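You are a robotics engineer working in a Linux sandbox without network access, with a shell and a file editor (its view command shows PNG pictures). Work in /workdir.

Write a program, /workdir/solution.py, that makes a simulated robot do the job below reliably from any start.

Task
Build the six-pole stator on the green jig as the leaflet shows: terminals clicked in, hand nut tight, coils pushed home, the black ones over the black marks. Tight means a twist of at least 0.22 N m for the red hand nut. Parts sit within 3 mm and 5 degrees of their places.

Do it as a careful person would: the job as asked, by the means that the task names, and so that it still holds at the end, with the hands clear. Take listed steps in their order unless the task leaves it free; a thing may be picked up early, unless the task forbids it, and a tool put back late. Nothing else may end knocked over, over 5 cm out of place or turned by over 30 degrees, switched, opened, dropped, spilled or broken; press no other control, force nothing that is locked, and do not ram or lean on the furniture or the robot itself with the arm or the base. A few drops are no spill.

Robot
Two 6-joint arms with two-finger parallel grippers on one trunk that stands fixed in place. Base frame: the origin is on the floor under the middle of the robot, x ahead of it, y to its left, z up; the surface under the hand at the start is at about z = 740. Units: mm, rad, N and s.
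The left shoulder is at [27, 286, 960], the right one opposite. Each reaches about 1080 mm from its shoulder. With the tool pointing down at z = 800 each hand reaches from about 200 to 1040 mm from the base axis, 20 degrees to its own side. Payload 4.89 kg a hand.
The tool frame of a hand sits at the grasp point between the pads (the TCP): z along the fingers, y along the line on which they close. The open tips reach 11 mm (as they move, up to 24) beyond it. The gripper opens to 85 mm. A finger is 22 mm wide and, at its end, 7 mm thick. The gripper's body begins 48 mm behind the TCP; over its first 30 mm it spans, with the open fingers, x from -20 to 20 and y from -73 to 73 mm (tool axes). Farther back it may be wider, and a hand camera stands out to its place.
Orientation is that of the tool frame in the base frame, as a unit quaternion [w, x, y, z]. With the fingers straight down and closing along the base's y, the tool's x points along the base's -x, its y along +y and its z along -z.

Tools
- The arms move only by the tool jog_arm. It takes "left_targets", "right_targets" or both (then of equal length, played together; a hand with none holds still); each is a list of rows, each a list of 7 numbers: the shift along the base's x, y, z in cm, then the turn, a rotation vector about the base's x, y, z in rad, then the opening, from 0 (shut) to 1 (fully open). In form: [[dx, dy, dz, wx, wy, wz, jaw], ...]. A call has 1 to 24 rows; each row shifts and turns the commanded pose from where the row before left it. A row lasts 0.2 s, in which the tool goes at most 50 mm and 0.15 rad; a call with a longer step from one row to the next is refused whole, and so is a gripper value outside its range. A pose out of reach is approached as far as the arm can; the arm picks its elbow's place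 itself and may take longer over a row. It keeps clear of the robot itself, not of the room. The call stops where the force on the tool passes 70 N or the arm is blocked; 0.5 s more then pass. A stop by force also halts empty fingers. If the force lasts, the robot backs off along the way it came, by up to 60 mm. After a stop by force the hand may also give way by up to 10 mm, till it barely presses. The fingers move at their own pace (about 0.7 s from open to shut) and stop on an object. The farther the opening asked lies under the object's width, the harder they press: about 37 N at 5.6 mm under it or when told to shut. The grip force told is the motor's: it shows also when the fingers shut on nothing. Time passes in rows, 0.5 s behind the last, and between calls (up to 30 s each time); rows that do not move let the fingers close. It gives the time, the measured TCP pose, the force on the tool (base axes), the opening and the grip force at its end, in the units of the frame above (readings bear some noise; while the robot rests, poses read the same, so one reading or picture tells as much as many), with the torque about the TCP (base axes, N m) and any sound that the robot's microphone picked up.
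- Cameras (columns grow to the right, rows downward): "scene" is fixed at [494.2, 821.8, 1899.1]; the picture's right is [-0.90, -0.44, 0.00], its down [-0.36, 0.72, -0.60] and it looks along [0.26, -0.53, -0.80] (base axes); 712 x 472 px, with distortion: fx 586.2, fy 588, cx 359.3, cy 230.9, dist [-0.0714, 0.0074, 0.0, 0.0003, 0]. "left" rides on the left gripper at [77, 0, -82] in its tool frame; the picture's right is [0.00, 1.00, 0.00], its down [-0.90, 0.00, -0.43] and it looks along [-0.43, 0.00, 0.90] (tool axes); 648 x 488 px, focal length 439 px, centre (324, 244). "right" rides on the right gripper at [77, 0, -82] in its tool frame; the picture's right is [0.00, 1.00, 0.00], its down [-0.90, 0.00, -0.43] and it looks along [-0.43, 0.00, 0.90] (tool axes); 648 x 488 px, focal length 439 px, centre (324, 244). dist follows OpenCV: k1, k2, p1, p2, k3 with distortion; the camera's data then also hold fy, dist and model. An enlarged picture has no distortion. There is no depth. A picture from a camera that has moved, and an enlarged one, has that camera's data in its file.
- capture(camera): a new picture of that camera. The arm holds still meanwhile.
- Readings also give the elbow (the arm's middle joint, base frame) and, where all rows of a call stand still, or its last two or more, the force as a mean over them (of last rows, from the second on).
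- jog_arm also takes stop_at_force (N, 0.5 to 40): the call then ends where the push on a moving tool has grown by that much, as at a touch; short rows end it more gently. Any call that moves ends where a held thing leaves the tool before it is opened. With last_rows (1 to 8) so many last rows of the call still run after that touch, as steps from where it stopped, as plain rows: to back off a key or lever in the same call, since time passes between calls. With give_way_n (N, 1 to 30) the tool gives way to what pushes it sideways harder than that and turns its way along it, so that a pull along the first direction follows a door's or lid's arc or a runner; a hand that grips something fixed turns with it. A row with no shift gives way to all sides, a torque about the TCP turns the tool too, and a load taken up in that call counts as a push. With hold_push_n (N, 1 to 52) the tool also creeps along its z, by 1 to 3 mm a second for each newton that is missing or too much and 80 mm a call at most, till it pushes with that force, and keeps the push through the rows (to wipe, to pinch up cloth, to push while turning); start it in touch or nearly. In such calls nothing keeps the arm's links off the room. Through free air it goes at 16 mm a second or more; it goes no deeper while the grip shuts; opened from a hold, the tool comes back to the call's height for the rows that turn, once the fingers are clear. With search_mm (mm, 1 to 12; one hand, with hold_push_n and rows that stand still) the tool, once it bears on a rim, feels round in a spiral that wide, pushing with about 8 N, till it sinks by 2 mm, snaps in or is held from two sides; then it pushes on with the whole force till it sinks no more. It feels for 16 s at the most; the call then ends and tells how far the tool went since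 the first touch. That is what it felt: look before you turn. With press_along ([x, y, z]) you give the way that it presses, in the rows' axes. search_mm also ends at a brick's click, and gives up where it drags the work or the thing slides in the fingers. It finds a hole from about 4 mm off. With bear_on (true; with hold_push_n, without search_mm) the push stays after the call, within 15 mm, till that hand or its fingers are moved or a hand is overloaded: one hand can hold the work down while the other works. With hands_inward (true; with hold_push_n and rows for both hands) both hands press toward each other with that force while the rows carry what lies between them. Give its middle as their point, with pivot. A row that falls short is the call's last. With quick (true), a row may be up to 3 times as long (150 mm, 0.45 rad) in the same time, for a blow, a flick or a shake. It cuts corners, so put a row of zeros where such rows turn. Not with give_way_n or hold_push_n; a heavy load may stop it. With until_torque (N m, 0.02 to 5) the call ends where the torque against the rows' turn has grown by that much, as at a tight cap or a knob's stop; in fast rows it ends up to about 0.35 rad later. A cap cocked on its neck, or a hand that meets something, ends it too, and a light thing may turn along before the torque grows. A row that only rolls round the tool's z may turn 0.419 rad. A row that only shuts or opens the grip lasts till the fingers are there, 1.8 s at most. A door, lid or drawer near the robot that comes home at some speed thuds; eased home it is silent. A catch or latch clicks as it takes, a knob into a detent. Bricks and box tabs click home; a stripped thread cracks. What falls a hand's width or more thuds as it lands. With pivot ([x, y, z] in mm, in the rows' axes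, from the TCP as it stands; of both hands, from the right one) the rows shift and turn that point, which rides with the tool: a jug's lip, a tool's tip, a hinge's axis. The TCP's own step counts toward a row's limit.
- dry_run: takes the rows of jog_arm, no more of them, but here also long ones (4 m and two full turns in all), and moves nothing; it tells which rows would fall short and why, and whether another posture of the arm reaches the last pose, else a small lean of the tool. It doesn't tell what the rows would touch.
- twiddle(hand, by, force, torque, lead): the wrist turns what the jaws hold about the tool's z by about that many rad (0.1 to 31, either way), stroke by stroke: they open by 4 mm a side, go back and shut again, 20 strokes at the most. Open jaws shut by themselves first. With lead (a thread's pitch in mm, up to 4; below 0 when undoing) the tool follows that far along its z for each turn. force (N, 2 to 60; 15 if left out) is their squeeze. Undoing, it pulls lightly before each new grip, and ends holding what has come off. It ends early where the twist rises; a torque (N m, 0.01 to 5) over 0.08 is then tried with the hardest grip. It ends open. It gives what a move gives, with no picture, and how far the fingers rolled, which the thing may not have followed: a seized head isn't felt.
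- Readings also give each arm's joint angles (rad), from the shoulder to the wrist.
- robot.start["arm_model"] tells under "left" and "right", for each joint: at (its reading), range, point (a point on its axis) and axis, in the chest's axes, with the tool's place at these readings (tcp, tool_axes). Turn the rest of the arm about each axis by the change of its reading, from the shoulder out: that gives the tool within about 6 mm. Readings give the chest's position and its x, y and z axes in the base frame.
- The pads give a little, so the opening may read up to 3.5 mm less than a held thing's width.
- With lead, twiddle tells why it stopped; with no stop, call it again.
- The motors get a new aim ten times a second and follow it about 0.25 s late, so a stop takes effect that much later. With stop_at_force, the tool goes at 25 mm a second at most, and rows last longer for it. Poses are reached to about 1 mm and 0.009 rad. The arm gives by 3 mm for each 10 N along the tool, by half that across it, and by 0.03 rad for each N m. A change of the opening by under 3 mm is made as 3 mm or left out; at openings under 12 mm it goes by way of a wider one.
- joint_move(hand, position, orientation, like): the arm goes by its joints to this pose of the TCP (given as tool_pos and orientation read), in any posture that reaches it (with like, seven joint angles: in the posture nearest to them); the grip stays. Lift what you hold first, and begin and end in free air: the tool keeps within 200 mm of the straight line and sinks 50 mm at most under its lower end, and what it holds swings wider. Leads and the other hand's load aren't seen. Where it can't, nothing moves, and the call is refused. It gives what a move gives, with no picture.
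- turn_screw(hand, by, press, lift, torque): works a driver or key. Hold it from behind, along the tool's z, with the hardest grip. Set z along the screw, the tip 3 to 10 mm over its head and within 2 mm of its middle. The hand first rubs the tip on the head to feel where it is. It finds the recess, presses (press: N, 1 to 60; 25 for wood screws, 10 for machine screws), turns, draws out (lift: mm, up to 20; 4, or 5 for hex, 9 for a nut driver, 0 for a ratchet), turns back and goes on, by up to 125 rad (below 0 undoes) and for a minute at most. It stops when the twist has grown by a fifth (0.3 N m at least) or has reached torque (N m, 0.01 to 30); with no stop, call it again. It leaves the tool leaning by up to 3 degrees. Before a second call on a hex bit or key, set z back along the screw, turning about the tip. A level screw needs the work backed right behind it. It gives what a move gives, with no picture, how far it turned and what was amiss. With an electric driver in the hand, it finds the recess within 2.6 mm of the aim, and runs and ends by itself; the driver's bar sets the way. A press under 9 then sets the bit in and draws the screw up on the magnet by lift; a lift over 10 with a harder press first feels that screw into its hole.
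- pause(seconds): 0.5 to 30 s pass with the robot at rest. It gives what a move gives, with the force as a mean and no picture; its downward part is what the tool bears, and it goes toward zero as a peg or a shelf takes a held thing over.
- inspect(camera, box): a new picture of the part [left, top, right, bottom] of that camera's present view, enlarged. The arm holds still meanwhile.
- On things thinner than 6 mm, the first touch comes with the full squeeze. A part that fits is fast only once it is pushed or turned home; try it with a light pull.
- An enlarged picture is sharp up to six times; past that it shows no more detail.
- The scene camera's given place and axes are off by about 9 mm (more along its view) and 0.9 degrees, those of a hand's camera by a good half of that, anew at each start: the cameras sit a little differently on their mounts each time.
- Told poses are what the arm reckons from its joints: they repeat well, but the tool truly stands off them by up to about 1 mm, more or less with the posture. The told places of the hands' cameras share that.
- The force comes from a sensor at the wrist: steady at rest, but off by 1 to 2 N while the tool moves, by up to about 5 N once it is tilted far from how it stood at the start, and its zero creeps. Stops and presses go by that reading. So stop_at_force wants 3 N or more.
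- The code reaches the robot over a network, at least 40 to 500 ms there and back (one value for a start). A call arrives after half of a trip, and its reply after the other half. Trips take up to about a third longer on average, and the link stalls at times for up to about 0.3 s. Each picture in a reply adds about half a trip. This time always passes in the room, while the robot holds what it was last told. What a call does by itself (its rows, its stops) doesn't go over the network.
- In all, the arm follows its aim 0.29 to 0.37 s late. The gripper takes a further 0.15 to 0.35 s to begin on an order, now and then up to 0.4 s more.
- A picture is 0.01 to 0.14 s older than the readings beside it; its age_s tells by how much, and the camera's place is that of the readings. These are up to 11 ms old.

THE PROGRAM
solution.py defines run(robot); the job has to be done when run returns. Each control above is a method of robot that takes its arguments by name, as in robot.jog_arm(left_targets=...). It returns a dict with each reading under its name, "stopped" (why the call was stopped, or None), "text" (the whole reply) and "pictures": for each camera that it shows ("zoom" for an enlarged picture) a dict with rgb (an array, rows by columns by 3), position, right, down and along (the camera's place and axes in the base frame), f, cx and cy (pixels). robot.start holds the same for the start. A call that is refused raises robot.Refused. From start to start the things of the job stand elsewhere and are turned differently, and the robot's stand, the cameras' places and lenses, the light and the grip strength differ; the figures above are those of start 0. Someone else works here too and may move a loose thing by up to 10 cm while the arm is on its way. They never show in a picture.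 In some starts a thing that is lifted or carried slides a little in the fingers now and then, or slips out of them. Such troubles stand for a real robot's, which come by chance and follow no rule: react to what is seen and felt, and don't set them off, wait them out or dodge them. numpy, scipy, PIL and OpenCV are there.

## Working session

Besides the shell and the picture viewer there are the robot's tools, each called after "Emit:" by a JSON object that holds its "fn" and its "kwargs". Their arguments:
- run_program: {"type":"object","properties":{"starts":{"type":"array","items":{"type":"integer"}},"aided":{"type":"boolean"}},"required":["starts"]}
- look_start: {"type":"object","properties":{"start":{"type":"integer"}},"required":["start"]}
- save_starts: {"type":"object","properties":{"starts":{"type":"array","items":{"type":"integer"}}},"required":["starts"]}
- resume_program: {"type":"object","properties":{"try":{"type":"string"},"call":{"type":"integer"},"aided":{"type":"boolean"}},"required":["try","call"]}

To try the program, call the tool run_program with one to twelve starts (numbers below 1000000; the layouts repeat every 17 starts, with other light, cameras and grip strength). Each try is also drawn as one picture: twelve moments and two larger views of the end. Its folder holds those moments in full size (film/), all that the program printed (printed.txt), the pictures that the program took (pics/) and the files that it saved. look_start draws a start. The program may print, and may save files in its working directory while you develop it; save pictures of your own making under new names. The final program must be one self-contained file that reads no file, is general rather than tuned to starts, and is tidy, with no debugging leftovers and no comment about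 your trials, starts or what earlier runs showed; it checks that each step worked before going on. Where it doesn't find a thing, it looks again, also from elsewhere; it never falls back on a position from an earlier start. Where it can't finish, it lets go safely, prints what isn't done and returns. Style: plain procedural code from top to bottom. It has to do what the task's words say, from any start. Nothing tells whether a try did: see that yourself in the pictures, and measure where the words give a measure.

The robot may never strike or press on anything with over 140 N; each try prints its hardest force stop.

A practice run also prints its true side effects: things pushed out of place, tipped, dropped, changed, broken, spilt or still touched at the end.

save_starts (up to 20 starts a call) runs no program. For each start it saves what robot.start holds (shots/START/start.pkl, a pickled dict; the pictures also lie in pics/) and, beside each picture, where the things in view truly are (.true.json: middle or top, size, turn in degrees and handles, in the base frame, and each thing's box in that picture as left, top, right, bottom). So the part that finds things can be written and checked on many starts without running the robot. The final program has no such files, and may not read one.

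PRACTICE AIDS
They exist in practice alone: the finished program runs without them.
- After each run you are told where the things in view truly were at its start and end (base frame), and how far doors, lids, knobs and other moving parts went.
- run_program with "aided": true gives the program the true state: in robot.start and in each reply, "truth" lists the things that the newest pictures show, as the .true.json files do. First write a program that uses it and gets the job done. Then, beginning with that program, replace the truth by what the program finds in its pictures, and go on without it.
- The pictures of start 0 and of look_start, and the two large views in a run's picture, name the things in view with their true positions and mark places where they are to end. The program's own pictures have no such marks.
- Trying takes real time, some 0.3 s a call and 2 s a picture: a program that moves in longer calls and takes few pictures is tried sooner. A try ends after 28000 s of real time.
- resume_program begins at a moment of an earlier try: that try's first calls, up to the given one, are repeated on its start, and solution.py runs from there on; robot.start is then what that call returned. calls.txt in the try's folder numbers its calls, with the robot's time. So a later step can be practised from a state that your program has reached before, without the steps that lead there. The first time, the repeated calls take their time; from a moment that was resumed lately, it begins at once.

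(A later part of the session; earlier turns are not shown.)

Emit:
{"fn": "run_program", "kwargs": {"starts": [60,61,62,63,64,65,66,67,68], "aided": true}}

```text
start 60: the program ran to its end; ended at 1838 s after 697 calls; force stops 0; side effects: none; picture: runs/035_start60/film.png
truly, at the start (base frame, mm): lamination pack middle [590.0, 335.0, 756.0], turned -78.0 degrees; lamination pack middle [620.0, 480.0, 756.0], turned -110.0 degrees; lamination pack middle [740.0, 395.0, 756.0], turned -82.0 degrees; copper rivet middle [510.0, 201.0, 752.0], turned -119.0 degrees; copper rivet middle [608.0, -80.0, 752.0], turned -144.0 degrees; copper rivet middle [813.0, 14.0, 752.0], turned -175.0 degrees; copper coil middle [507.0, -88.0, 754.0], turned 113.0 degrees; copper coil middle [738.0, -166.0, 754.0], turned -93.0 degrees; black coil middle [799.0, -47.0, 754.0], turned 8.0 degrees; copper coil middle [708.0, 292.0, 754.0], turned -70.0 degrees; copper coil middle [717.0, -326.0, 754.0], turned -105.0 degrees; black coil middle [616.0, 18.0, 754.0], turned 33.0 degrees; terminal plate middle [655.0, -210.0, 757.0], turned -75.0 degrees; clamp collar middle [454.0, -159.0, 750.0], turned 56.0 degrees; brass terminal middle [631.0, -39.0, 744.0], turned 83.0 degrees; brass terminal middle [475.0, 125.0, 744.0], turned -170.0 degrees
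truly, at the end (base frame, mm): lamination pack middle [620.0, 150.0, 787.0], turned -90.0 degrees; lamination pack middle [620.0, 150.0, 782.0], turned -90.0 degrees; lamination pack middle [620.0, 150.0, 791.0], turned -90.0 degrees; copper rivet middle [610.0, 132.0, 786.0], turned -69.0 degrees; copper rivet middle [642.0, 150.0, 786.0], turned -117.0 degrees; copper rivet middle [609.0, 168.0, 786.0], turned 158.0 degrees; copper coil middle [587.0, 169.0, 786.0], turned 150.0 degrees; copper coil middle [653.0, 131.0, 786.0], turned -30.0 degrees; black coil middle [620.0, 188.0, 786.0], turned -90.0 degrees; copper coil middle [653.0, 169.0, 786.0], turned 30.0 degrees; copper coil middle [587.0, 131.0, 786.0], turned -150.0 degrees; black coil middle [620.0, 112.0, 786.0], turned -90.0 degrees; terminal plate middle [620.0, 150.0, 797.0], turned -90.0 degrees; clamp collar middle [620.0, 150.0, 810.0], turned 91.0 degrees; brass terminal middle [631.0, 131.0, 804.0], turned 149.0 degrees; brass terminal middle [631.0, 169.0, 804.0], turned -16.0 degrees
The stator is built.

start 61: the program ran to its end; ended at 3306 s after 1050 calls; force stops 0; side effects: none; picture: runs/035_start61/film.png
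truly, at the start (base frame, mm): lamination pack middle [790.0, 335.0, 756.0], turned -78.0 degrees; lamination pack middle [820.0, 480.0, 756.0], turned -110.0 degrees; lamination pack middle [940.0, 395.0, 756.0], turned -82.0 degrees; copper rivet middle [709.0, 279.0, 752.0], turned -64.0 degrees; copper rivet middle [899.0, 167.0, 752.0], turned -108.0 degrees; copper rivet middle [860.0, -107.0, 752.0], turned -22.0 degrees; copper coil middle [859.0, 10.0, 754.0], turned -3.0 degrees; copper coil middle [637.0, 168.0, 754.0], turned -111.0 degrees; black coil middle [942.0, -248.0, 754.0], turned -14.0 degrees; copper coil middle [676.0, 51.0, 754.0], turned 43.0 degrees; copper coil middle [699.0, 128.0, 754.0], turned -70.0 degrees; black coil middle [923.0, 77.0, 754.0], turned -26.0 degrees; terminal plate middle [855.0, -210.0, 757.0], turned -75.0 degrees; clamp collar middle [674.0, -92.0, 750.0], turned -105.0 degrees; brass terminal middle [905.0, 252.0, 744.0], turned -161.0 degrees; brass terminal middle [987.0, 55.0, 744.0], turned 83.0 degrees
truly, at the end (base frame, mm): lamination pack middle [820.0, 150.0, 787.0], turned -90.0 degrees; lamination pack middle [820.0, 150.0, 782.0], turned -90.0 degrees; lamination pack middle [820.0, 150.0, 791.0], turned -90.0 degrees; copper rivet middle [809.0, 132.0, 786.0], turned 146.0 degrees; copper rivet middle [810.0, 169.0, 786.0], turned -7.0 degrees; copper coil middle [787.0, 169.0, 786.0], turned -30.0 degrees; copper coil middle [854.0, 169.0, 786.0], turned 30.0 degrees; black coil middle [820.0, 188.0, 786.0], turned -90.0 degrees; copper coil middle [787.0, 131.0, 786.0], turned 30.0 degrees; copper coil middle [854.0, 131.0, 786.0], turned -30.0 degrees; black coil middle [820.0, 112.0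, 786.0], turned 90.0 degrees; terminal plate middle [820.0, 150.0, 797.0], turned -90.0 degrees; clamp collar middle [820.0, 150.0, 810.0], turned -92.0 degrees; brass terminal middle [799.0, 150.0, 804.0], turned 91.0 degrees; brass terminal middle [831.0, 131.0, 804.0], turned 139.0 degrees; red hand nut middle [820.0, 150.0, 830.0], turned -83.0 degrees
The stator is built.

start 62: the program ran to its end; ended at 2527 s after 821 calls; force stops 0; side effects: none; picture: runs/035_start62/film.png
truly, at the start (base frame, mm): lamination pack middle [690.0, 385.0, 756.0], turned -78.0 degrees; lamination pack middle [720.0, 530.0, 756.0], turned -110.0 degrees; lamination pack middle [840.0, 445.0, 756.0], turned -82.0 degrees; copper rivet middle [604.0, 390.0, 752.0], turned -93.0 degrees; copper rivet middle [915.0, 122.0, 752.0], turned -93.0 degrees; copper rivet middle [917.0, 81.0, 752.0], turned 152.0 degrees; copper coil middle [757.0, 71.0, 754.0], turned -173.0 degrees; copper coil middle [886.0, -86.0, 754.0], turned -47.0 degrees; black coil middle [654.0, 20.0, 754.0], turned -101.0 degrees; copper coil middle [589.0, 200.0, 754.0], turned -120.0 degrees; copper coil middle [803.0, 350.0, 754.0], turned -47.0 degrees; black coil middle [639.0, -104.0, 754.0], turned 90.0 degrees; terminal plate middle [755.0, -160.0, 757.0], turned -75.0 degrees; clamp collar middle [767.0, -82.0, 750.0], turned 91.0 degrees; brass terminal middle [721.0, -36.0, 744.0], turned 30.0 degrees; brass terminal middle [818.0, -94.0, 744.0], turned -173.0 degrees
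truly, at the end (base frame, mm): lamination pack middle [720.0, 200.0, 787.0], turned -90.0 degrees; lamination pack middle [720.0, 200.0, 782.0], turned -90.0 degrees; lamination pack middle [720.0, 200.0, 791.0], turned -90.0 degrees; copper rivet middle [709.0, 181.0, 786.0], turned -71.0 degrees; copper rivet middle [709.0, 218.0, 786.0], turned -120.0 degrees; copper coil middle [753.0, 219.0, 786.0], turned -150.0 degrees; copper coil middle [686.0, 218.0, 786.0], turned -30.0 degrees; black coil middle [719.0, 162.0, 786.0], turned -90.0 degrees; copper coil middle [753.0, 181.0, 786.0], turned 150.0 degrees; copper coil middle [687.0, 181.0, 786.0], turned 30.0 degrees; black coil middle [720.0, 238.0, 786.0], turned 90.0 degrees; terminal plate middle [720.0, 200.0, 797.0], turned -90.0 degrees; clamp collar middle [720.0, 199.0, 810.0], turned 123.0 degrees; brass terminal middle [698.0, 200.0, 804.0], turned 171.0 degrees; red hand nut middle [720.0, 200.0, 830.0], turned 34.0 degrees; magnet cage middle [720.0, -550.0, 753.0], turned -90.0 degrees
The stator is built.

start 63: the program ran to its end; ended at 2433 s after 801 calls; force stops 0; side effects: none; picture: runs/035_start63/film.png
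truly, at the start (base frame, mm): lamination pack middle [740.0, 285.0, 756.0], turned -78.0 degrees; lamination pack middle [770.0, 430.0, 756.0], turned -110.0 degrees; lamination pack middle [890.0, 345.0, 756.0], turned -82.0 degrees; copper rivet middle [870.0, 201.0, 752.0], turned -28.0 degrees; copper rivet middle [852.0, 25.0, 752.0], turned -140.0 degrees; copper rivet middle [625.0, 73.0, 752.0], turned -40.0 degrees; copper coil middle [890.0, -239.0, 754.0], turned -30.0 degrees; copper coil middle [573.0, -21.0, 754.0], turned -65.0 degrees; black coil middle [774.0, -21.0, 754.0], turned -53.0 degrees; copper coil middle [906.0, -315.0, 754.0], turned 19.0 degrees; copper coil middle [827.0, -168.0, 754.0], turned 97.0 degrees; black coil middle [928.0, -174.0, 754.0], turned -94.0 degrees; terminal plate middle [805.0, -260.0, 757.0], turned -75.0 degrees; clamp collar middle [898.0, 38.0, 750.0], turned 51.0 degrees; brass terminal middle [850.0, -56.0, 749.0], turned -86.0 degrees; brass terminal middle [900.0, 104.0, 744.0], turned -83.0 degrees
truly, at the end (base frame, mm): lamination pack middle [770.0, 100.0, 787.0], turned 90.0 degrees; lamination pack middle [770.0, 100.0, 782.0], turned -90.0 degrees; lamination pack middle [770.0, 100.0, 791.0], turned -90.0 degrees; copper rivet middle [759.0, 118.0, 786.0], turned -43.0 degrees; copper rivet middle [760.0, 82.0, 786.0], turned -111.0 degrees; copper coil middle [803.0, 81.0, 786.0], turned -30.0 degrees; copper coil middle [737.0, 81.0, 786.0], turned 30.0 degrees; black coil middle [770.0, 138.0, 786.0], turned -90.0 degrees; copper coil middle [737.0, 118.0, 786.0], turned -30.0 degrees; copper coil middle [803.0, 119.0, 786.0], turned 30.0 degrees; black coil middle [770.0, 62.0,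 786.0], turned -90.0 degrees; terminal plate middle [770.0, 100.0, 797.0], turned -89.0 degrees; clamp collar middle [769.0, 100.0, 810.0], turned 76.0 degrees; brass terminal middle [748.0, 99.0, 804.0], turned -178.0 degrees; brass terminal middle [780.0, 119.0, 804.0], turned -102.0 degrees; red hand nut middle [770.0, 100.0, 830.0], turned 163.0 degrees
The stator is built.

start 64: the program ran to its end; ended at 2796 s after 949 calls; force stops 0; side effects: none; picture: runs/035_start64/film.png
truly, at the start (base frame, mm): lamination pack middle [640.0, 235.0, 756.0], turned -78.0 degrees; lamination pack middle [670.0, 380.0, 756.0], turned -110.0 degrees; lamination pack middle [790.0, 295.0, 756.0], turned -82.0 degrees; copper rivet middle [914.0, 289.0, 752.0], turned -110.0 degrees; copper rivet middle [471.0, 13.0, 752.0], turned -85.0 degrees; copper rivet middle [615.0, -137.0, 752.0], turned 136.0 degrees; copper coil middle [764.0, 149.0, 754.0], turned 10.0 degrees; copper coil middle [555.0, 28.0, 754.0], turned 101.0 degrees; black coil middle [691.0, -102.0, 754.0], turned -133.0 degrees; copper coil middle [423.0, -217.0, 754.0], turned 151.0 degrees; copper coil middle [471.0, 120.0, 754.0], turned 157.0 degrees; black coil middle [823.0, -224.0, 754.0], turned -137.0 degrees; terminal plate middle [705.0, -310.0, 757.0], turned -75.0 degrees; clamp collar middle [792.0, 57.0, 750.0], turned 36.0 degrees; brass terminal middle [527.0, 68.0, 744.0], turned -172.0 degrees; brass terminal middle [835.0, -319.0, 744.0], turned 178.0 degrees
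truly, at the end (base frame, mm): lamination pack middle [670.0, 50.0, 787.0], turned 90.0 degrees; lamination pack middle [670.0, 50.0, 782.0], turned -90.0 degrees; lamination pack middle [670.0, 50.0, 791.0], turned -90.0 degrees; copper rivet middle [659.0, 68.0, 786.0], turned -121.0 degrees; copper rivet middle [659.0, 31.0, 786.0], turned -174.0 degrees; copper coil middle [636.0, 68.0, 786.0], turned -30.0 degrees; copper coil middle [637.0, 31.0, 786.0], turned -150.0 degrees; black coil middle [670.0, 88.0, 786.0], turned 90.0 degrees; copper coil middle [703.0, 69.0, 786.0], turned -150.0 degrees; copper coil middle [703.0, 32.0, 786.0], turned 150.0 degrees; black coil middle [670.0, 12.0, 786.0], turned 90.0 degrees; terminal plate middle [670.0, 50.0, 797.0], turned -89.0 degrees; clamp collar middle [671.0, 50.0, 810.0], turned 47.0 degrees; brass terminal middle [648.0, 50.0, 804.0], turned 165.0 degrees; brass terminal middle [681.0, 32.0, 804.0], turned 155.0 degrees; red hand nut middle [670.0, 50.0, 830.0], turned -82.0 degrees
The stator is built.

start 65: the program ran to its end; ended at 1630 s after 597 calls; force stops 0; side effects: st post1 on the floor; picture: runs/035_start65/film.png
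truly, at the start (base frame, mm): lamination pack middle [640.0, 235.0, 756.0], turned -78.0 degrees; lamination pack middle [670.0, 380.0, 756.0], turned -110.0 degrees; lamination pack middle [790.0, 295.0, 756.0], turned -82.0 degrees; copper rivet middle [810.0, 121.0, 757.0], turned -46.0 degrees; copper rivet middle [757.0, 178.0, 752.0], turned -60.0 degrees; copper rivet middle [849.0, -127.0, 752.0], turned 131.0 degrees; copper coil middle [677.0, -227.0, 754.0], turned -140.0 degrees; copper coil middle [615.0, -86.0, 754.0], turned 108.0 degrees; black coil middle [685.0, -106.0, 754.0], turned -159.0 degrees; copper coil middle [545.0, 96.0, 754.0], turned 15.0 degrees; copper coil middle [626.0, -217.0, 754.0], turned 77.0 degrees; black coil middle [595.0, -291.0, 754.0], turned -16.0 degrees; terminal plate middle [705.0, -310.0, 757.0], turned -75.0 degrees; clamp collar middle [574.0, -348.0, 750.0], turned 163.0 degrees; brass terminal middle [604.0, -401.0, 744.0], turned -1.0 degrees; brass terminal middle [635.0, 133.0, 744.0], turned 175.0 degrees
truly, at the end (base frame, mm): lamination pack middle [670.0, 50.0, 787.0], turned -90.0 degrees; lamination pack middle [670.0, 50.0, 782.0], turned -90.0 degrees; lamination pack middle [670.0, 50.0, 791.0], turned -90.0 degrees; copper rivet middle [660.0, 68.0, 786.0], turned -62.0 degrees; copper rivet middle [659.0, 32.0, 786.0], turned -10.0 degrees; copper rivet middle [691.0, 50.0, 786.0], turned 150.0 degrees; copper coil middle [677.0, -227.0, 754.0], turned -140.0 degrees; copper coil middle [615.0, -86.0, 754.0], turned 108.0 degrees; black coil middle [685.0, -106.0, 754.0], turned -159.0 degrees; copper coil middle [545.0, 96.0, 754.0], turned 15.0 degrees; copper coil middle [626.0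, -217.0, 754.0], turned 77.0 degrees; black coil middle [595.0, -291.0, 754.0], turned -16.0 degrees; terminal plate middle [670.0, 49.0, 797.0], turned -90.0 degrees; clamp collar middle [574.0, -348.0, 750.0], turned 163.0 degrees; brass terminal middle [680.0, 31.0, 804.0], turned 151.0 degrees; brass terminal middle [681.0, 68.0, 804.0], turned -151.0 degrees
Not done: 1 x terminal not fitted; 1 x collar not fitted; 1 x nut not fitted; 2 x black coil not fitted; 4 x copper coil not fitted

start 66: the program ran to its end; ended at 2002 s after 744 calls; force stops 0; side effects: none; picture: runs/035_start66/film.png
truly, at the start (base frame, mm): lamination pack middle [740.0, 335.0, 756.0], turned -78.0 degrees; lamination pack middle [770.0, 480.0, 756.0], turned -110.0 degrees; lamination pack middle [890.0, 395.0, 756.0], turned -82.0 degrees; copper rivet middle [878.0, 182.0, 752.0], turned -126.0 degrees; copper rivet middle [670.0, 163.0, 752.0], turned 136.0 degrees; copper rivet middle [908.0, 141.0, 752.0], turned -95.0 degrees; copper coil middle [744.0, -59.0, 754.0], turned -78.0 degrees; copper coil middle [598.0, -5.0, 754.0], turned -87.0 degrees; black coil middle [687.0, -112.0, 754.0], turned 137.0 degrees; copper coil middle [653.0, 12.0, 754.0], turned 160.0 degrees; copper coil middle [825.0, -284.0, 754.0], turned 96.0 degrees; black coil middle [886.0, -177.0, 754.0], turned 169.0 degrees; terminal plate middle [805.0, -210.0, 757.0], turned -75.0 degrees; clamp collar middle [899.0, 98.0, 750.0], turned -137.0 degrees; brass terminal middle [646.0, 119.0, 744.0], turned -89.0 degrees; brass terminal middle [636.0, 195.0, 744.0], turned -89.0 degrees
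truly, at the end (base frame, mm): lamination pack middle [770.0, 150.0, 791.0], turned -90.0 degrees; lamination pack middle [769.0, 150.0, 782.0], turned -90.0 degrees; lamination pack middle [770.0, 150.0, 787.0], turned -90.0 degrees; copper rivet middle [791.0, 149.0, 786.0], turned -170.0 degrees; copper rivet middle [759.0, 168.0, 786.0], turned 94.0 degrees; copper rivet middle [759.0, 132.0, 786.0], turned -34.0 degrees; copper coil middle [803.0, 169.0, 786.0], turned 30.0 degrees; copper coil middle [803.0, 131.0, 786.0], turned -30.0 degrees; black coil middle [770.0, 188.0, 786.0], turned 90.0 degrees; copper coil middle [736.0, 169.0, 786.0], turned 150.0 degrees; copper coil middle [736.0, 131.0, 786.0], turned -150.0 degrees; black coil middle [770.0, 112.0, 786.0], turned -90.0 degrees; terminal plate middle [770.0, 150.0, 797.0], turned -92.0 degrees; clamp collar middle [770.0, 150.0, 810.0], turned -91.0 degrees; brass terminal middle [780.0, 131.0, 804.0], turned 145.0 degrees; brass terminal middle [748.0, 150.0, 804.0], turned 155.0 degrees
The stator is built.

start 67: the program ran to its end; ended at 2123 s after 717 calls; force stops 0; side effects: none; picture: runs/035_start67/film.png
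truly, at the start (base frame, mm): lamination pack middle [640.0, 235.0, 756.0], turned -78.0 degrees; lamination pack middle [670.0, 380.0, 756.0], turned -110.0 degrees; lamination pack middle [790.0, 295.0, 756.0], turned -82.0 degrees; copper rivet middle [895.0, 358.0, 752.0], turned -24.0 degrees; copper rivet middle [782.0, 449.0, 752.0], turned 179.0 degrees; copper rivet middle [535.0, -41.0, 752.0], turned -70.0 degrees; copper coil middle [550.0, -119.0, 754.0], turned 147.0 degrees; copper coil middle [614.0, -265.0, 754.0], turned -107.0 degrees; black coil middle [550.0, -1.0, 754.0], turned -112.0 degrees; copper coil middle [482.0, -258.0, 754.0], turned -73.0 degrees; copper coil middle [684.0, -158.0, 754.0], turned -177.0 degrees; black coil middle [673.0, -65.0, 754.0], turned 135.0 degrees; terminal plate middle [705.0, -310.0, 757.0], turned -75.0 degrees; clamp collar middle [635.0, -391.0, 750.0], turned 173.0 degrees; brass terminal middle [802.0, -7.0, 744.0], turned -167.0 degrees; brass terminal middle [804.0, 88.0, 749.0], turned -7.0 degrees
truly, at the end (base frame, mm): lamination pack middle [670.0, 50.0, 791.0], turned -90.0 degrees; lamination pack middle [670.0, 50.0, 782.0], turned -90.0 degrees; lamination pack middle [670.0, 50.0, 787.0], turned -90.0 degrees; copper rivet middle [659.0, 68.0, 786.0], turned 132.0 degrees; copper rivet middle [660.0, 32.0, 786.0], turned -24.0 degrees; copper coil middle [704.0, 31.0, 786.0], turned 150.0 degrees; copper coil middle [637.0, 69.0, 786.0], turned -30.0 degrees; black coil middle [670.0, 12.0, 786.0], turned -90.0 degrees; copper coil middle [637.0, 31.0, 786.0], turned -150.0 degrees; black coil middle [670.0, 88.0, 786.0], turned 90.0 degrees; terminal plate middle [670.0, 50.0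, 797.0], turned -90.0 degrees; clamp collar middle [670.0, 51.0, 810.0], turned -141.0 degrees; brass terminal middle [681.0, 68.0, 804.0], turned -151.0 degrees; brass terminal middle [649.0, 50.0, 804.0], turned 150.0 degrees; red hand nut middle [670.0, 50.0, 830.0], turned 101.0 degrees; magnet cage middle [670.0, -700.0, 753.0], turned -90.0 degrees
The stator is built.

start 68: the program ran to its end; ended at 2390 s after 634 calls; force stops 0; side effects: none; picture: runs/035_start68/film.png
truly, at the start (base frame, mm): lamination pack middle [790.0, 285.0, 756.0], turned -78.0 degrees; lamination pack middle [820.0, 430.0, 756.0], turned -110.0 degrees; lamination pack middle [940.0, 345.0, 756.0], turned -82.0 degrees; copper rivet middle [923.0, 127.0, 752.0], turned 12.0 degrees; copper rivet middle [732.0, 190.0, 752.0], turned 177.0 degrees; copper coil middle [795.0, -59.0, 754.0], turned -180.0 degrees; copper coil middle [715.0, 68.0, 754.0], turned 167.0 degrees; black coil middle [718.0, -260.0, 754.0], turned -88.0 degrees; copper coil middle [883.0, 235.0, 754.0], turned -149.0 degrees; copper coil middle [807.0, -168.0, 754.0], turned 84.0 degrees; black coil middle [1032.0, -148.0, 754.0], turned 109.0 degrees; terminal plate middle [855.0, -260.0, 757.0], turned -75.0 degrees; clamp collar middle [847.0, -7.0, 750.0], turned 55.0 degrees; brass terminal middle [705.0, -143.0, 744.0], turned -64.0 degrees; brass terminal middle [799.0, -121.0, 744.0], turned 44.0 degrees; brass terminal middle [936.0, 50.0, 744.0], turned 0.0 degrees
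truly, at the end (base frame, mm): lamination pack middle [820.0, 100.0, 787.0], turned -90.0 degrees; lamination pack middle [820.0, 100.0, 782.0], turned 90.0 degrees; lamination pack middle [820.0, 100.0, 791.0], turned -90.0 degrees; copper rivet middle [809.0, 82.0, 786.0], turned 155.0 degrees; copper rivet middle [841.0, 100.0, 786.0], turned 45.0 degrees; copper rivet middle [809.0, 118.0, 786.0], turned 172.0 degrees; copper coil middle [795.0, -59.0, 754.0], turned -180.0 degrees; copper coil middle [715.0, 68.0, 754.0], turned 167.0 degrees; black coil middle [718.0, -260.0, 754.0], turned -88.0 degrees; copper coil middle [883.0, 235.0, 754.0], turned -149.0 degrees; copper coil middle [807.0, -168.0, 754.0], turned 84.0 degrees; black coil middle [1032.0, -148.0, 754.0], turned 109.0 degrees; terminal plate middle [819.0, 100.0, 797.0], turned -90.0 degrees; clamp collar middle [847.0, -7.0, 750.0], turned 55.0 degrees; brass terminal middle [872.0, 93.0, 757.0], turned 132.0 degrees; brass terminal middle [830.0, 81.0, 804.0], turned 150.0 degrees
Not done: 1 x terminal not fitted; 1 x collar not fitted; 1 x nut not fitted; 2 x black coil not fitted; 4 x copper coil not fitted
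```

```bash
cd /workdir; grep -c "! dropping" runs/035_start*/trace.txt | tr '\n' ' '; python3 dev/sum.py runs/035_start6[58]/ | grep -v "stops so far" | grep -v "build pl/" | cut -c1-170
```

```text
runs/035_start60/trace.txt:4 runs/035_start61/trace.txt:5 runs/035_start62/trace.txt:4 runs/035_start63/trace.txt:4 runs/035_start64/trace.txt:7 runs/035_start65/trace.txt:0 runs/035_start66/trace.txt:2 runs/035_start67/trace.txt:3 runs/035_start68/trace.txt:3 == runs/035_start65/ Not done: 1 x terminal not fitted; 1 x collar not fitted; 1 x nut not fitted; 2 x black coil not fitted; 4 x copper coil not fitted
 L509 [9:terminal] ! plan <terminal [634.4 132.1 745.1] up[ 1. -0. -0.] s1.00 rise0.39> rel [-35.  83. -36.] shift pl/0318.pkl
 L516 [9:terminal] #324 jog_arm left pos[615.1, 122.6, 898.6] open 8.1 row 5 left: the held thing left the tool
 L517 [9:terminal] #325 pause right pos[430.4, -478.9, 1010.8] open 18.5 None heard: thud
 L519 [9:terminal] > search terminal [614.84 120.11 878.69] t=847.0 call=325
 L532 [9:terminal] < examine None cpu6
 L536 [9:terminal] < examine None cpu3
 L541 [9:terminal] < examine None cpu4
 L542 [9:terminal] < stray_on_work None cpu36
 L543 [9:terminal] < search None cpu46
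 L544 [9:terminal] > search terminal t=963.0 call=361
 L551 [9:terminal] < examine None cpu4
 L554 [9:terminal] < examine None cpu4
 L560 [9:terminal] < examine None cpu5
 L561 [9:terminal] < stray_on_work None cpu33
 L563 [9:terminal] < examine None cpu3
 L565 [9:terminal] < examine None cpu3
 L567 [9:terminal] < examine None cpu3
 L569 [9:terminal] < examine None cpu3
 L571 [9:terminal] < examine None cpu4
 L573 [9:terminal] < examine None cpu4
 L574 [9:terminal] < search None cpu103
 L575 [9:terminal] > search terminal t=1318.5 call=488
 L578 [9:terminal] < stray_on_work None cpu24
 L580 [9:terminal] < examine None cpu3
 L582 [9:terminal] < examine None cpu3
 L584 [9:terminal] < examine None cpu3
 L586 [9:terminal] < examine None cpu3
 L588 [9:terminal] < examine None cpu4
 L589 [9:terminal] < search None cpu89
 L590 [9:terminal] < do_step False cpu244
== runs/035_start68/ Not done: 1 x terminal not fitted; 1 x collar not fitted; 1 x nut not fitted; 2 x black coil not fitted; 4 x copper coil not fitted
 L48 [0:pack] ! dropping pack [33.  1. 99.]
 L58 [0:pack] < seated_gap None cpu0
 L65 [0:pack] < seated_gap None cpu0
 L72 [0:pack] < seated_gap None cpu0
 L79 [0:pack] < seated_gap None cpu0
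 L80 [0:pack] < finish False cpu2
 L81 [0:pack] > search pack [852.61 100.97 879.75] t=241.0 call=83
 L91 [0:pack] < stray_on_work <pack [984.5 110.5 751.8] up[ 0.09 -0.14  0.99] s1.00 rise-0.44> cpu82
 L126 [0:pack] #116 jog_arm left pos[608.7, 9.4, 788.6] open 54.3 row 7 left: the held thing left the tool
 L129 [0:pack] < pick_up False cpu0
 L130 [0:pack] > search pack [610.03   9.55 768.81] t=376.4 call=119
 L360 [5:rivet] < best_nudge {} cpu192
 L361 [5:rivet] ! plan <rivet [988.  115.3 744.5] up[ 0.99 -0.    0.15] s1.00 rise0.04> rel [167.  16. -36.] nudge pl/0247.pkl
 L362 [5:rivet] > nudge <rivet [988.  115.3 744.5] up[ 0.99 -0.    0.15] s1.00 rise0.04> {} t=711.9 call=247
 L367 [5:rivet] > search rivet [949.89  93.33 744.49] t=760.6 call=251
 L377 [5:rivet] < stray_on_work <rivet [960.9 110.6 744.5] up[0.99 0.   0.15] s1.00 rise-1.05> cpu27
 L396 [5:rivet] < best_nudge {} cpu317
 L397 [5:rivet] ! plan <rivet [960.9 110.6 744.5] up[0.99 0.   0.15] s1.00 rise-1.05> rel [140.  11. -36.] nudge pl/0262.pkl
 L398 [5:rivet] > nudge <rivet [960.9 110.6 744.5] up[0.99 0.   0.15] s1.00 rise-1.05> {} t=809.4 call=262
 L403 [5:rivet] > search rivet [922.81 132.62 744.49] t=858.9 call=266
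 L413 [5:rivet] < stray_on_work <rivet [932.3 127.5 744.5] up[ 0.99 -0.    0.15] s1.00 rise-0.78> cpu29
 L423 [5:rivet] ! plan <rivet [932.3 127.5 744.5] up[ 0.99 -0.    0.15] s1.00 rise-0.78> rel [112.  28. -36.] shift pl/0277.pk
 L469 [5:rivet] ! dropping rivet [ 17. -53.  99.]
 L470 [5:rivet] #315 jog_arm left pos[835.6, 47.4, 899.5] open 18.1 None heard: thud
 L472 [5:rivet] > search rivet [836.72  47.   879.84] t=1022.4 call=316
 L481 [5:rivet] < stray_on_work <rivet [835.9  47.4 764.7] up[0. 0. 1.] s1.00 rise0.31> cpu22
 L569 [6:plate] < pick_up False cpu0
 L570 [6:plate] > search plate [610.76  10.25 743.71] t=1194.4 call=371
 L572 [6:plate] < examine None cpu6
 L574 [6:plate] < examine None cpu7
 L576 [6:plate] < examine None cpu6
 L586 [6:plate] < stray_on_work <plate [668.4 -27.3 743.7] up[-0. -0.  1.] s1.00 rise0.02> cpu52
 L653 [7:terminal] ! dropping terminal [52. -6. 99.]
 L654 [7:terminal] #450 jog_arm left pos[871.6, 93.9, 899.6] open 17.3 None heard: thud
 L656 [7:terminal] > search terminal [872.5   93.29 880.08] t=1450.7 call=451
 L665 [7:terminal] < stray_on_work <terminal [872.2  93.  756.9] up[0.06 0.   1.  ] s1.00 rise0.00> cpu21
 L684 [7:terminal] < best_nudge None cpu130
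 L685 [7:terminal] ! plan <terminal [872.2  93.  756.9] up[0.06 0.   1.  ] s1.00 rise0.00> rel [ 52.  -6. -24.] None pl/0462.pkl
 L885 [9:terminal] < best_nudge None cpu141
 L886 [9:terminal] ! plan <terminal [872.1  93.  757.3] up[0.03 0.   1.  ] s1.00 rise0.00> rel [ 52.  -6. -23.] None pl/0566.pkl
 L910 [9:terminal] < best_nudge None cpu123
 L911 [9:terminal] ! plan <terminal [872.2  92.9 756.5] up[ 0.04 -0.    1.  ] s1.00 rise0.00> rel [ 52.  -6. -24.] None pl/0571.p
 L935 [9:terminal] < best_nudge None cpu120
 L936 [9:terminal] ! plan <terminal [872.3  92.7 757.7] up[0.03 0.   1.  ] s1.00 rise0.00> rel [ 52.  -7. -23.] None pl/0576.pkl
 L960 [9:terminal] < best_nudge None cpu122
 L961 [9:terminal] ! plan <terminal [872.2  92.7 757.2] up[ 0.02 -0.    1.  ] s1.00 rise0.00> rel [ 52.  -7. -24.] None pl/0581.p
 L985 [9:terminal] < best_nudge None cpu128
 L986 [9:terminal] ! plan <terminal [872.   92.9 757.2] up[ 0.05 -0.    1.  ] s1.00 rise0.00> rel [ 51.  -6. -24.] None pl/0586.p
 L1010 [9:terminal] < best_nudge None cpu145
 L1011 [9:terminal] ! plan <terminal [871.9  92.8 757.1] up[0.04 0.   1.  ] s1.00 rise0.00> rel [ 51.  -6. -24.] None pl/0591.pkl
 L1035 [9:terminal] < best_nudge None cpu123
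 L1036 [9:terminal] ! plan <terminal [872.   92.6 757.2] up[ 0.06 -0.    1.  ] s1.00 rise0.00> rel [ 51.  -7. -23.] None pl/0596.p
 L1060 [9:terminal] < best_nudge None cpu130
 L1061 [9:terminal] ! plan <terminal [871.9  92.5 757.1] up[ 0.04 -0.    1.  ] s1.00 rise0.00> rel [ 51.  -7. -24.] None pl/0601.p
 L1085 [9:terminal] < best_nudge None cpu134
 L1086 [9:terminal] ! plan <terminal [872.1  92.7 757. ] up[0.04 0.   1.  ] s1.00 rise0.00> rel [ 51.  -7. -24.] None pl/0606.pkl
 L1110 [9:terminal] < best_nudge None cpu79
 L1111 [9:terminal] ! plan <terminal [872.3  92.5 755.1] up[0.06 0.   1.  ] s1.00 rise0.00> rel [ 52.  -7. -26.] None pl/0611.pkl
 L1135 [9:terminal] < best_nudge None cpu99
 L1136 [9:terminal] ! plan <terminal [872.1  93.  757. ] up[0.04 0.   1.  ] s1.00 rise0.00> rel [ 52.  -6. -24.] None pl/0616.pkl
 L1160 [9:terminal] < best_nudge None cpu87
 L1161 [9:terminal] ! plan <terminal [872.2  92.8 757.1] up[ 0.04 -0.    1.  ] s1.00 rise0.00> rel [ 52.  -6. -24.] None pl/0621.p
 L1185 [9:terminal] < best_nudge None cpu81
 L1186 [9:terminal] ! plan <terminal [871.8  92.5 757.1] up[ 0.04 -0.    1.  ] s1.00 rise0.00> rel [ 51.  -7. -24.] None pl/0626.p
 L1210 [9:terminal] < best_nudge None cpu86
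 L1211 [9:terminal] ! plan <terminal [871.9  92.9 756.9] up[ 0.06 -0.    1.  ] s1.00 rise0.00> rel [ 51.  -6. -24.] None pl/0631.p
 L1212 [9:terminal] < do_step False cpu1738
```

```bash
cd /workdir && grep -n "travel(\|lifted(\|TRAVEL_HEIGHT\|height_of" src/*.py | cut -c1-170; sed -n '/^def set_down/,$p' src/h_handle.py; grep -n "def clearance" -A22 src/a_geom.py
```

```text
src/d_arm.py:11:TRAVEL_HEIGHT = 135.0
src/d_arm.py:139:def height_of(T):
src/d_arm.py:144:def lifted(T, height=TRAVEL_HEIGHT):
src/d_arm.py:145:    return shifted(T, max(0.0, height - height_of(T)) * Z)
src/d_arm.py:153:def travel(hand, T, opening=None):
src/d_arm.py:158:    start, end = lifted(arms[hand]["aim"]), lifted(T)
src/d_arm.py:171:    start = lifted(arms[hand]["aim"], TRAVEL_HEIGHT + 20)
src/d_arm.py:211:        if reachable(hand, T, 0.97) and room_at(T) > 12 and height_of(T) > 60:
src/e_survey.py:22:            travel(hand, T, FULL_OPENING)
src/e_survey.py:79:    return [look(hand, point, 80) for T in poses if travel(hand, T, FULL_OPENING)]
src/f_find.py:271:    return next((option for option in viewpoints(part, first)[:3] if travel(*option, FULL_OPENING)), None)
src/f_find.py:365:    return [look("left") if T is not None and travel("left", T, FULL_OPENING) else None for T in poses]
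src/h_handle.py:66:    T = last_look(hand, part["kind"], T) if travel(hand, shifted(T @ G, back), hold["opening"]) else None
src/h_handle.py:87:    if travel(hand, shifted(T, back), push["opening"]):
src/h_handle.py:131:    if not travel(hand, shifted(hold["T"] @ G, HOVER * Z)) or not arms[hand]["hold"]:
src/h_handle.py:153:    if travel(hand, pose(spot + 100 * Z, DOWN)):
src/h_handle.py:170:    arrived = travel(giver, T @ give["grip"]["G"])
src/h_handle.py:175:    if not travel(taker, T @ G @ pose((0, 0, -60)), take["grip"]["width"] + 12) or not holding(give):
src/i_build.py:54:    arrived = travel(hand, lifted(seat @ before @ variant @ G))
src/i_build.py:145:        if T is not None and travel(hand, T, FULL_OPENING):
src/i_build.py:183:    return (hand, T) if hand and travel(hand, shifted(T, back), opening) else (None, None)
def set_down(hold):
    """Carries the part to the hold's pose on the table and lets it go, unless it is lost on the way."""
    hand, G = hold["hand"], hold["grip"]["G"]
    if not travel(hand, shifted(hold["T"] @ G, HOVER * Z)) or not arms[hand]["hold"]:
        return
    seen = true_grip(hold)
    T = hold["T"] @ G
    if seen is not None and gap(seen, G)[1] < 0.3 and reachable(hand, hold["T"] @ seen):
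        T = hold["T"] @ seen
    sync(hand)
    feel_to(hand, [shifted(T, (HOVER - 8) * Z), shifted(T, (-1.0 if seen is not None else -8.0) * Z)], 4.0, 2.0)
    if arms[hand]["hold"]:
        let_go(hold)
        cell["parts"].append(dict(kind=hold["kind"], T=hold["T"], share=1.01))


def free_hand(hand):
    """Sets down what the hand holds: on a side on which it rests or else as it hangs in the upright hand."""
    kind, grip, spot = arms[hand]["hold"]["kind"], arms[hand]["hold"]["grip"], free_spot(None)
    for up in SET_DOWN[kind] + [Z]:
        end = best_hold(hand, kind, grip, set_down_poses(kind, up, spot), surroundings(None, -3.0), 67)
        if end:
            set_down(end)
        if not arms[hand]["hold"]:
            return
    if travel(hand, pose(spot + 100 * Z, DOWN)):
        feel_to(hand, [pose(spot + 15 * Z, DOWN)], 4.0, 2.5)
        release(hand, opening_of(hand) + 13)
        move_by(hand, HOVER * Z)
        cell["lead"] = spot


def free_hands():
    for hand in HANDS:
        if arms[hand]["hold"]:
            free_hand(hand)


def hand_over(give, meeting, take):
    """Passes the part from one hand to the other. Returns whether the other has it."""
    giver, taker, kind = give["hand"], take["hand"], give["kind"]
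    T, G = meeting["T"], meeting["grip"]["G"]
    arrived = travel(giver, T @ give["grip"]["G"])
    held = true_grip(give) if arrived and holding(give) else None
    if held is None:
        return False
    T = tool_pose(giver) @ inverse(held)
    if not travel(taker, T @ G @ pose((0, 0, -60)), take["grip"]["width"] + 12) or not holding(give):
        return False
    fingers = finger_slabs(tool_pose(giver), opening_of(giver))
    for distance in (24, 10):
        jog(taker, [T @ G @ pose((0, 0, -distance))], step=10.0, rest=2)
        view = look(taker, place(T, MIDDLES[kind]), 18)
        guesses = [P for _, P in seek(view, SHAPES[kind], [T], 4, 0.3, fingers, T[:3, 2])]
        T, share = best_of(fit([view], SHAPES[kind], P, (1.5, 1.5, 1.5, 0.02, 0.02, 0.02), cover=fingers)
                           for P in guesses + [T])
        sync(taker)
    taken = share > 0.5 and holding(give) and feel_to(taker, [T @ G @ pose((0, 0, -6)), T @ G]) < 2.0
    taken = taken and grasp(take)
    if taken:
        release(giver, give["grip"]["width"] + 10)
        move_by(giver, -50 * tool_pose(giver)[:3, 2])
    else:
        release(taker, take["grip"]["width"] + 12)
        move_by(taker, -60 * tool_pose(taker)[:3, 2])
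    return taken
201:def clearance(slabs, points, enough=20.0):
202-    """The least distance of the points from the slabs, up to enough; below zero if one lies inside."""
203-    least = enough
204-    points = np.ascontiguousarray(points.T)
205-    low, high = points.min(1), points.max(1)
206-    for piece in slabs:
207-        if math.dist(piece["middle"], np.minimum(np.maximum(piece["middle"], low), high)) > piece["radius"] + least:
208-            continue
209-        local = piece["back"][:3, :3] @ points + piece["back"][:3, 3:]
210-        beyond = np.maximum(piece["low"][:, None] - local, local - piece["high"][:, None])
211-        near = beyond.max(0) < least
212-        if near.any():
213-            across, along = outline_distance(piece, local[0, near], local[1, near]), beyond[2, near]
214-            outside = np.hypot(np.maximum(across, 0), np.maximum(along, 0))
215-            least = min(least, (outside + np.minimum(np.maximum(across, along), 0)).min())
216-    return least
217-
218-
219-def share_inside(slabs, points):
220-    """The share of the points that lie inside the slabs."""
221-    inside = np.zeros(len(points), bool)
222-    for piece in slabs:
223-        x, y, z = place(piece["back"], points).T
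```

```bash
cd /workdir && cp -r src dev/old/v7 && wc -l src/*.py && cat src/d_arm.py
```

```text
   250 src/a_geom.py
   159 src/b_parts.py
   179 src/c_fit.py
   213 src/d_arm.py
   118 src/e_survey.py
   555 src/f_find.py
   305 src/g_plan.py
   193 src/h_handle.py
   350 src/i_build.py
  2322 total


# ----------------------------------------------------------------------------
# Moving the arms and taking pictures.
# ----------------------------------------------------------------------------

HANDS = ("left", "right")
FULL_OPENING = 85.0
CAMERA_MOUNT = pose((77, 0, -82), np.array([Y, unit([-0.9023, 0, -0.431]), unit([-0.431, 0, 0.9023])]).T)
ROLL_LIMIT = 2.9
TRAVEL_HEIGHT = 135.0

cell = {}   # the robot, its last reply, the table's height, the jig's pose, what lies about and what has gone wrong
arms = {}   # for each hand: its build, its commanded pose and opening, its hold and its camera's corrections


def set_up(robot):
    cell.update(robot=robot, reply=robot.start, table=740.0, jig=None, fixtures=[], parts=[], built=[],
                record=[], snapped=False, lead=None, failed=[])
    for hand in HANDS:
        model = robot.start["arm_model"][hand]
        points, axes = np.array(model["point"]), np.array(model["axis"])
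        arms[hand] = dict(
            base=points[0] + robot.start["chest position"],
            span=sum(np.linalg.norm(np.cross(b - a, axes[1])) for a, b in (points[[1, 3]], points[[3, 4]])),
            offset=(points[6] - points[0]) @ axes[1], wrist=abs((points[6] - points[5]) @ axes[5]),
            length=abs((np.array(model["tcp"]) - points[5]) @ axes[6]),
            opening=FULL_OPENING, hold=None, parked=False, mount=np.eye(4), shift=np.zeros(3), bias=np.zeros(3))
        arms[hand]["aim"] = tool_pose(hand)


def other(hand):
    return HANDS[1 - HANDS.index(hand)]


def tool_pose(hand):
    w, x, y, z = cell["reply"][hand + "_orientation"]
    return pose(cell["reply"][hand + "_tool_pos"] + arms[hand]["bias"], Rotation.from_quat([x, y, z, w]).as_matrix())


def opening_of(hand):
    return cell["reply"][hand + "_opening"]


def force_on(hand):
    return np.array(cell["reply"][hand + "_contact_force"])


def posture(hand, T):
    """At one pose or many: how far the arm is stretched (1 is straight), its wrist's roll, and points on its links."""
    arm = arms[hand]
    wrist = T[..., :3, 3] - arm["length"] * T[..., :3, 2] - arm["base"]
    swing = np.arctan2(wrist[..., 1], wrist[..., 0]) - np.arcsin(
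        arm["offset"] / np.maximum(np.hypot(wrist[..., 0], wrist[..., 1]), abs(arm["offset"])))
    side = np.stack([-np.sin(swing), np.cos(swing), 0 * swing], -1)
    ahead = unit(np.cross(T[..., :3, 2], side))
    corner = wrist - arm["wrist"] * ahead
    forearm = corner - arm["offset"] * side
    roll = np.arctan2(dot(ahead, T[..., :3, 1]), -dot(ahead, T[..., :3, 0]))
    links = np.array([share * forearm for share in np.linspace(0.65, 1, 6)] + [(forearm + corner) / 2, corner])
    return np.linalg.norm(forearm, axis=-1) / arm["span"], roll, links + arm["base"]


def reachable(hand, T, most=0.985, roll_limit=ROLL_LIMIT):
    """Whether the arm can take the pose, or each of many, clear of the table, the work and the parked other hand."""
    stretch, roll, links = posture(hand, T)
    clear = links[..., 2] > cell["table"] + 100
    if cell["jig"] is not None:
        clear &= np.linalg.norm(links - place(cell["jig"], STACK_TOP * Z), axis=-1) > 120
    across = T[..., 1, 3] * np.sign(arms[other(hand)]["base"][1])
    return ((stretch > 0.3) & (stretch < most) & (np.abs(roll) < roll_limit)
            & clear.all(0) & (across < 80 + 0.4 * T[..., 0, 3]))


def poses_between(hand, A, B, step):
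    """Poses along the straight line, with the wrist rolling the way that its joint allows."""
    rolls = [posture(hand, T)[1] for T in (A, B)]
    first, last = [T[:3, :3] @ turn(-roll * Z) for T, roll in zip((A, B), rolls)]
    swing, roll = turn_of(last @ first.T), rolls[1] - rolls[0]
    count = max(1, math.ceil(gap(A, B)[0] / step), math.ceil((np.linalg.norm(swing) + abs(roll)) / 0.145))
    return [pose(A[:3, 3] + s * (B - A)[:3, 3], turn(s * swing) @ first @ turn((rolls[0] + s * roll) * Z))
            for s in np.arange(1, count + 1) / count]


def within_reach(hand, T):
    """The pose, drawn level toward the shoulder if the arm would be stretched out at it."""
    inward = unit((arms[hand]["base"] - place(T, -arms[hand]["length"] * Z)) * [1, 1, 0])
    return next((P for P in (shifted(T, by * inward) for by in range(0, 400, 2)) if posture(hand, P)[0] < 0.995), T)


def take_in(reply):
    """Keeps a reply, and notes a snap that was heard and the place where a hand finds itself empty."""
    cell["reply"] = reply
    cell["snapped"] |= "snap" in reply["text"] or "click" in reply["text"]
    if "left the tool" in (reply["stopped"] or ""):
        cell["reply"] = dict(cell["robot"].pause(seconds=1.0), stopped=reply["stopped"])
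    for hand in HANDS:
        if arms[hand]["hold"] and opening_of(hand) < arms[hand]["opening"] + 2:
            arms[hand]["hold"], cell["lead"] = None, place(tool_pose(hand), (0, 0, 20))


def jog(hand, waypoints=(), opening=None, step=40.0, rest=1, **options):
    """Moves through the waypoints and rests for some rows, unless it is stopped on the way."""
    arm = arms[hand]
    if opening is not None:
        arm["opening"] = min(FULL_OPENING, max(0.0, opening))
    path = [arm["aim"]]
    for T in waypoints:
        for P in [] if np.allclose(path[-1], T) else poses_between(hand, path[-1], T, step):
            P = within_reach(hand, P)
            path += [P] if gap(path[-1], P)[0] < 48 else poses_between(hand, path[-1], P, step)
    path += [path[-1]] * rest
    for first in range(0, len(path) - 1, 24):
        piece = path[first:first + 25]
        rows = [np.r_[(B - A)[:3, 3] / 10, turn_of(B[:3, :3] @ A[:3, :3].T), arm["opening"] / FULL_OPENING].tolist()
                for A, B in zip(piece, piece[1:])]
        take_in(cell["robot"].jog_arm(**{hand + "_targets": rows}, **options))
        (distance, angle), load = gap(piece[-1], tool_pose(hand)), np.linalg.norm(force_on(hand))
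        stopped = cell["reply"]["stopped"] or "out of reach" in cell["reply"]["text"]
        lost = distance > 1.3 + 0.7 * load or angle > 0.02 + 0.003 * load
        arm["aim"] = tool_pose(hand) if stopped or lost else piece[-1]
        if stopped:
            break


def move_by(hand, by):
    jog(hand, [shifted(arms[hand]["aim"], by)], step=10.0)


def set_opening(hand, opening):
    jog(hand, opening=opening)


def sync(hand):
    """In free air, takes the measured pose as the one that further moves start from."""
    arms[hand]["aim"] = tool_pose(hand)


def height_of(T):
    """How far the shut gripper is over the table at this pose."""
    return place(T, gripper_points(0.0))[:, 2].min() - cell["table"]


def lifted(T, height=TRAVEL_HEIGHT):
    return shifted(T, max(0.0, height - height_of(T)) * Z)


def room_at(T):
    """How far the open gripper is from the fixtures at this pose."""
    return clearance(cell["fixtures"], place(T, gripper_points(FULL_OPENING)))


def travel(hand, T, opening=None):
    """Goes up, across and down to a pose in free air, round any fixture in the way. Returns whether it got there."""
    if not arms[other(hand)]["parked"] and not arms[other(hand)]["hold"] and not park(other(hand)):
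        return False
    arms[hand]["parked"] = False
    start, end = lifted(arms[hand]["aim"]), lifted(T)
    way = [start, end]
    room = min(room_at(P) for P in poses_between(hand, start, end, 40.0)[::2])
    if room < min(12, room_at(start) - 1, room_at(end) - 1):
        way = [start, shifted(start, -90 * X), shifted(end, -90 * X), end]
    jog(hand, way + [T], opening, rest=2)
    sync(hand)
    return gap(T, tool_pose(hand))[0] < 6


def park(hand):
    """Takes the hand out of the other's way. Returns whether it got there."""
    T = pose((430, math.copysign(480, arms[hand]["base"][1]), cell["table"] + 270), DOWN)
    start = lifted(arms[hand]["aim"], TRAVEL_HEIGHT + 20)
    jog(hand, [start, shifted(start, -60 * unit((start[:3, 3] - arms[hand]["base"]) * [1, 1, 0])), T])
    sync(hand)
    arms[hand]["parked"] = gap(T, tool_pose(hand))[0] < 50
    return arms[hand]["parked"]


def camera_pose(hand, T):
    return T @ CAMERA_MOUNT @ arms[hand]["mount"]


def look(hand, point=None, radius=None):
    """A view from the hand's camera: whole, or enlarged to show this much about a point."""
    if point is None:
        picture = cell["robot"].capture(camera=hand)["pictures"][hand]
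    else:
        whole = cell["robot"].start["pictures"][hand]
        size = np.array(whole["rgb"].shape[1::-1])
        now = dict(T=camera_pose(hand, tool_pose(hand)), f=whole["f"], centre=np.array([whole["cx"], whole["cy"]]))
        pixel, depth = project(now, point)
        half = size * np.clip(radius * whole["f"] / depth / size[1], 1 / 12, 0.49)
        middle = np.clip(pixel, half, size - half)
        box = np.r_[middle - half, middle + half].tolist()
        picture = cell["robot"].inspect(camera=hand, box=box)["pictures"]["zoom"]
    axes = Rotation.from_matrix(np.array([picture["right"], picture["down"], picture["along"]]).T).as_matrix()
    tool = pose(picture["position"] + arms[hand]["shift"], axes) @ inverse(CAMERA_MOUNT)
    change = tool[:3, 3] - tool_pose(hand)[:3, 3]
    arms[hand]["bias"] = arms[hand]["bias"] + change
    arms[hand]["aim"] = shifted(arms[hand]["aim"], change)
    return dict(rgb=picture["rgb"], f=picture["f"], centre=np.array([picture["cx"], picture["cy"]]) - 0.5, hand=hand,
                tool=tool, T=camera_pose(hand, tool), fingers=finger_slabs(tool, opening_of(hand)))


def viewing_pose(hand, point, distance, roll=0.0, lean=0.0, swing=0.0):
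    """A reachable pose that shows the point just above the picture's middle, leaning no more than it must."""
    toward = point - arms[hand]["base"]
    yaw = math.atan2(toward[1], toward[0]) + swing
    for tilt in np.arange(lean, 1.2, 0.1):
        R = turn(yaw * Z) @ turn(-tilt * Y) @ DOWN @ turn(roll * Z)
        T = pose(point - R @ place(CAMERA_MOUNT, distance * unit([0, -0.12, 1])), R)
        if reachable(hand, T, 0.97) and room_at(T) > 12 and height_of(T) > 60:
            return T
    return None
```

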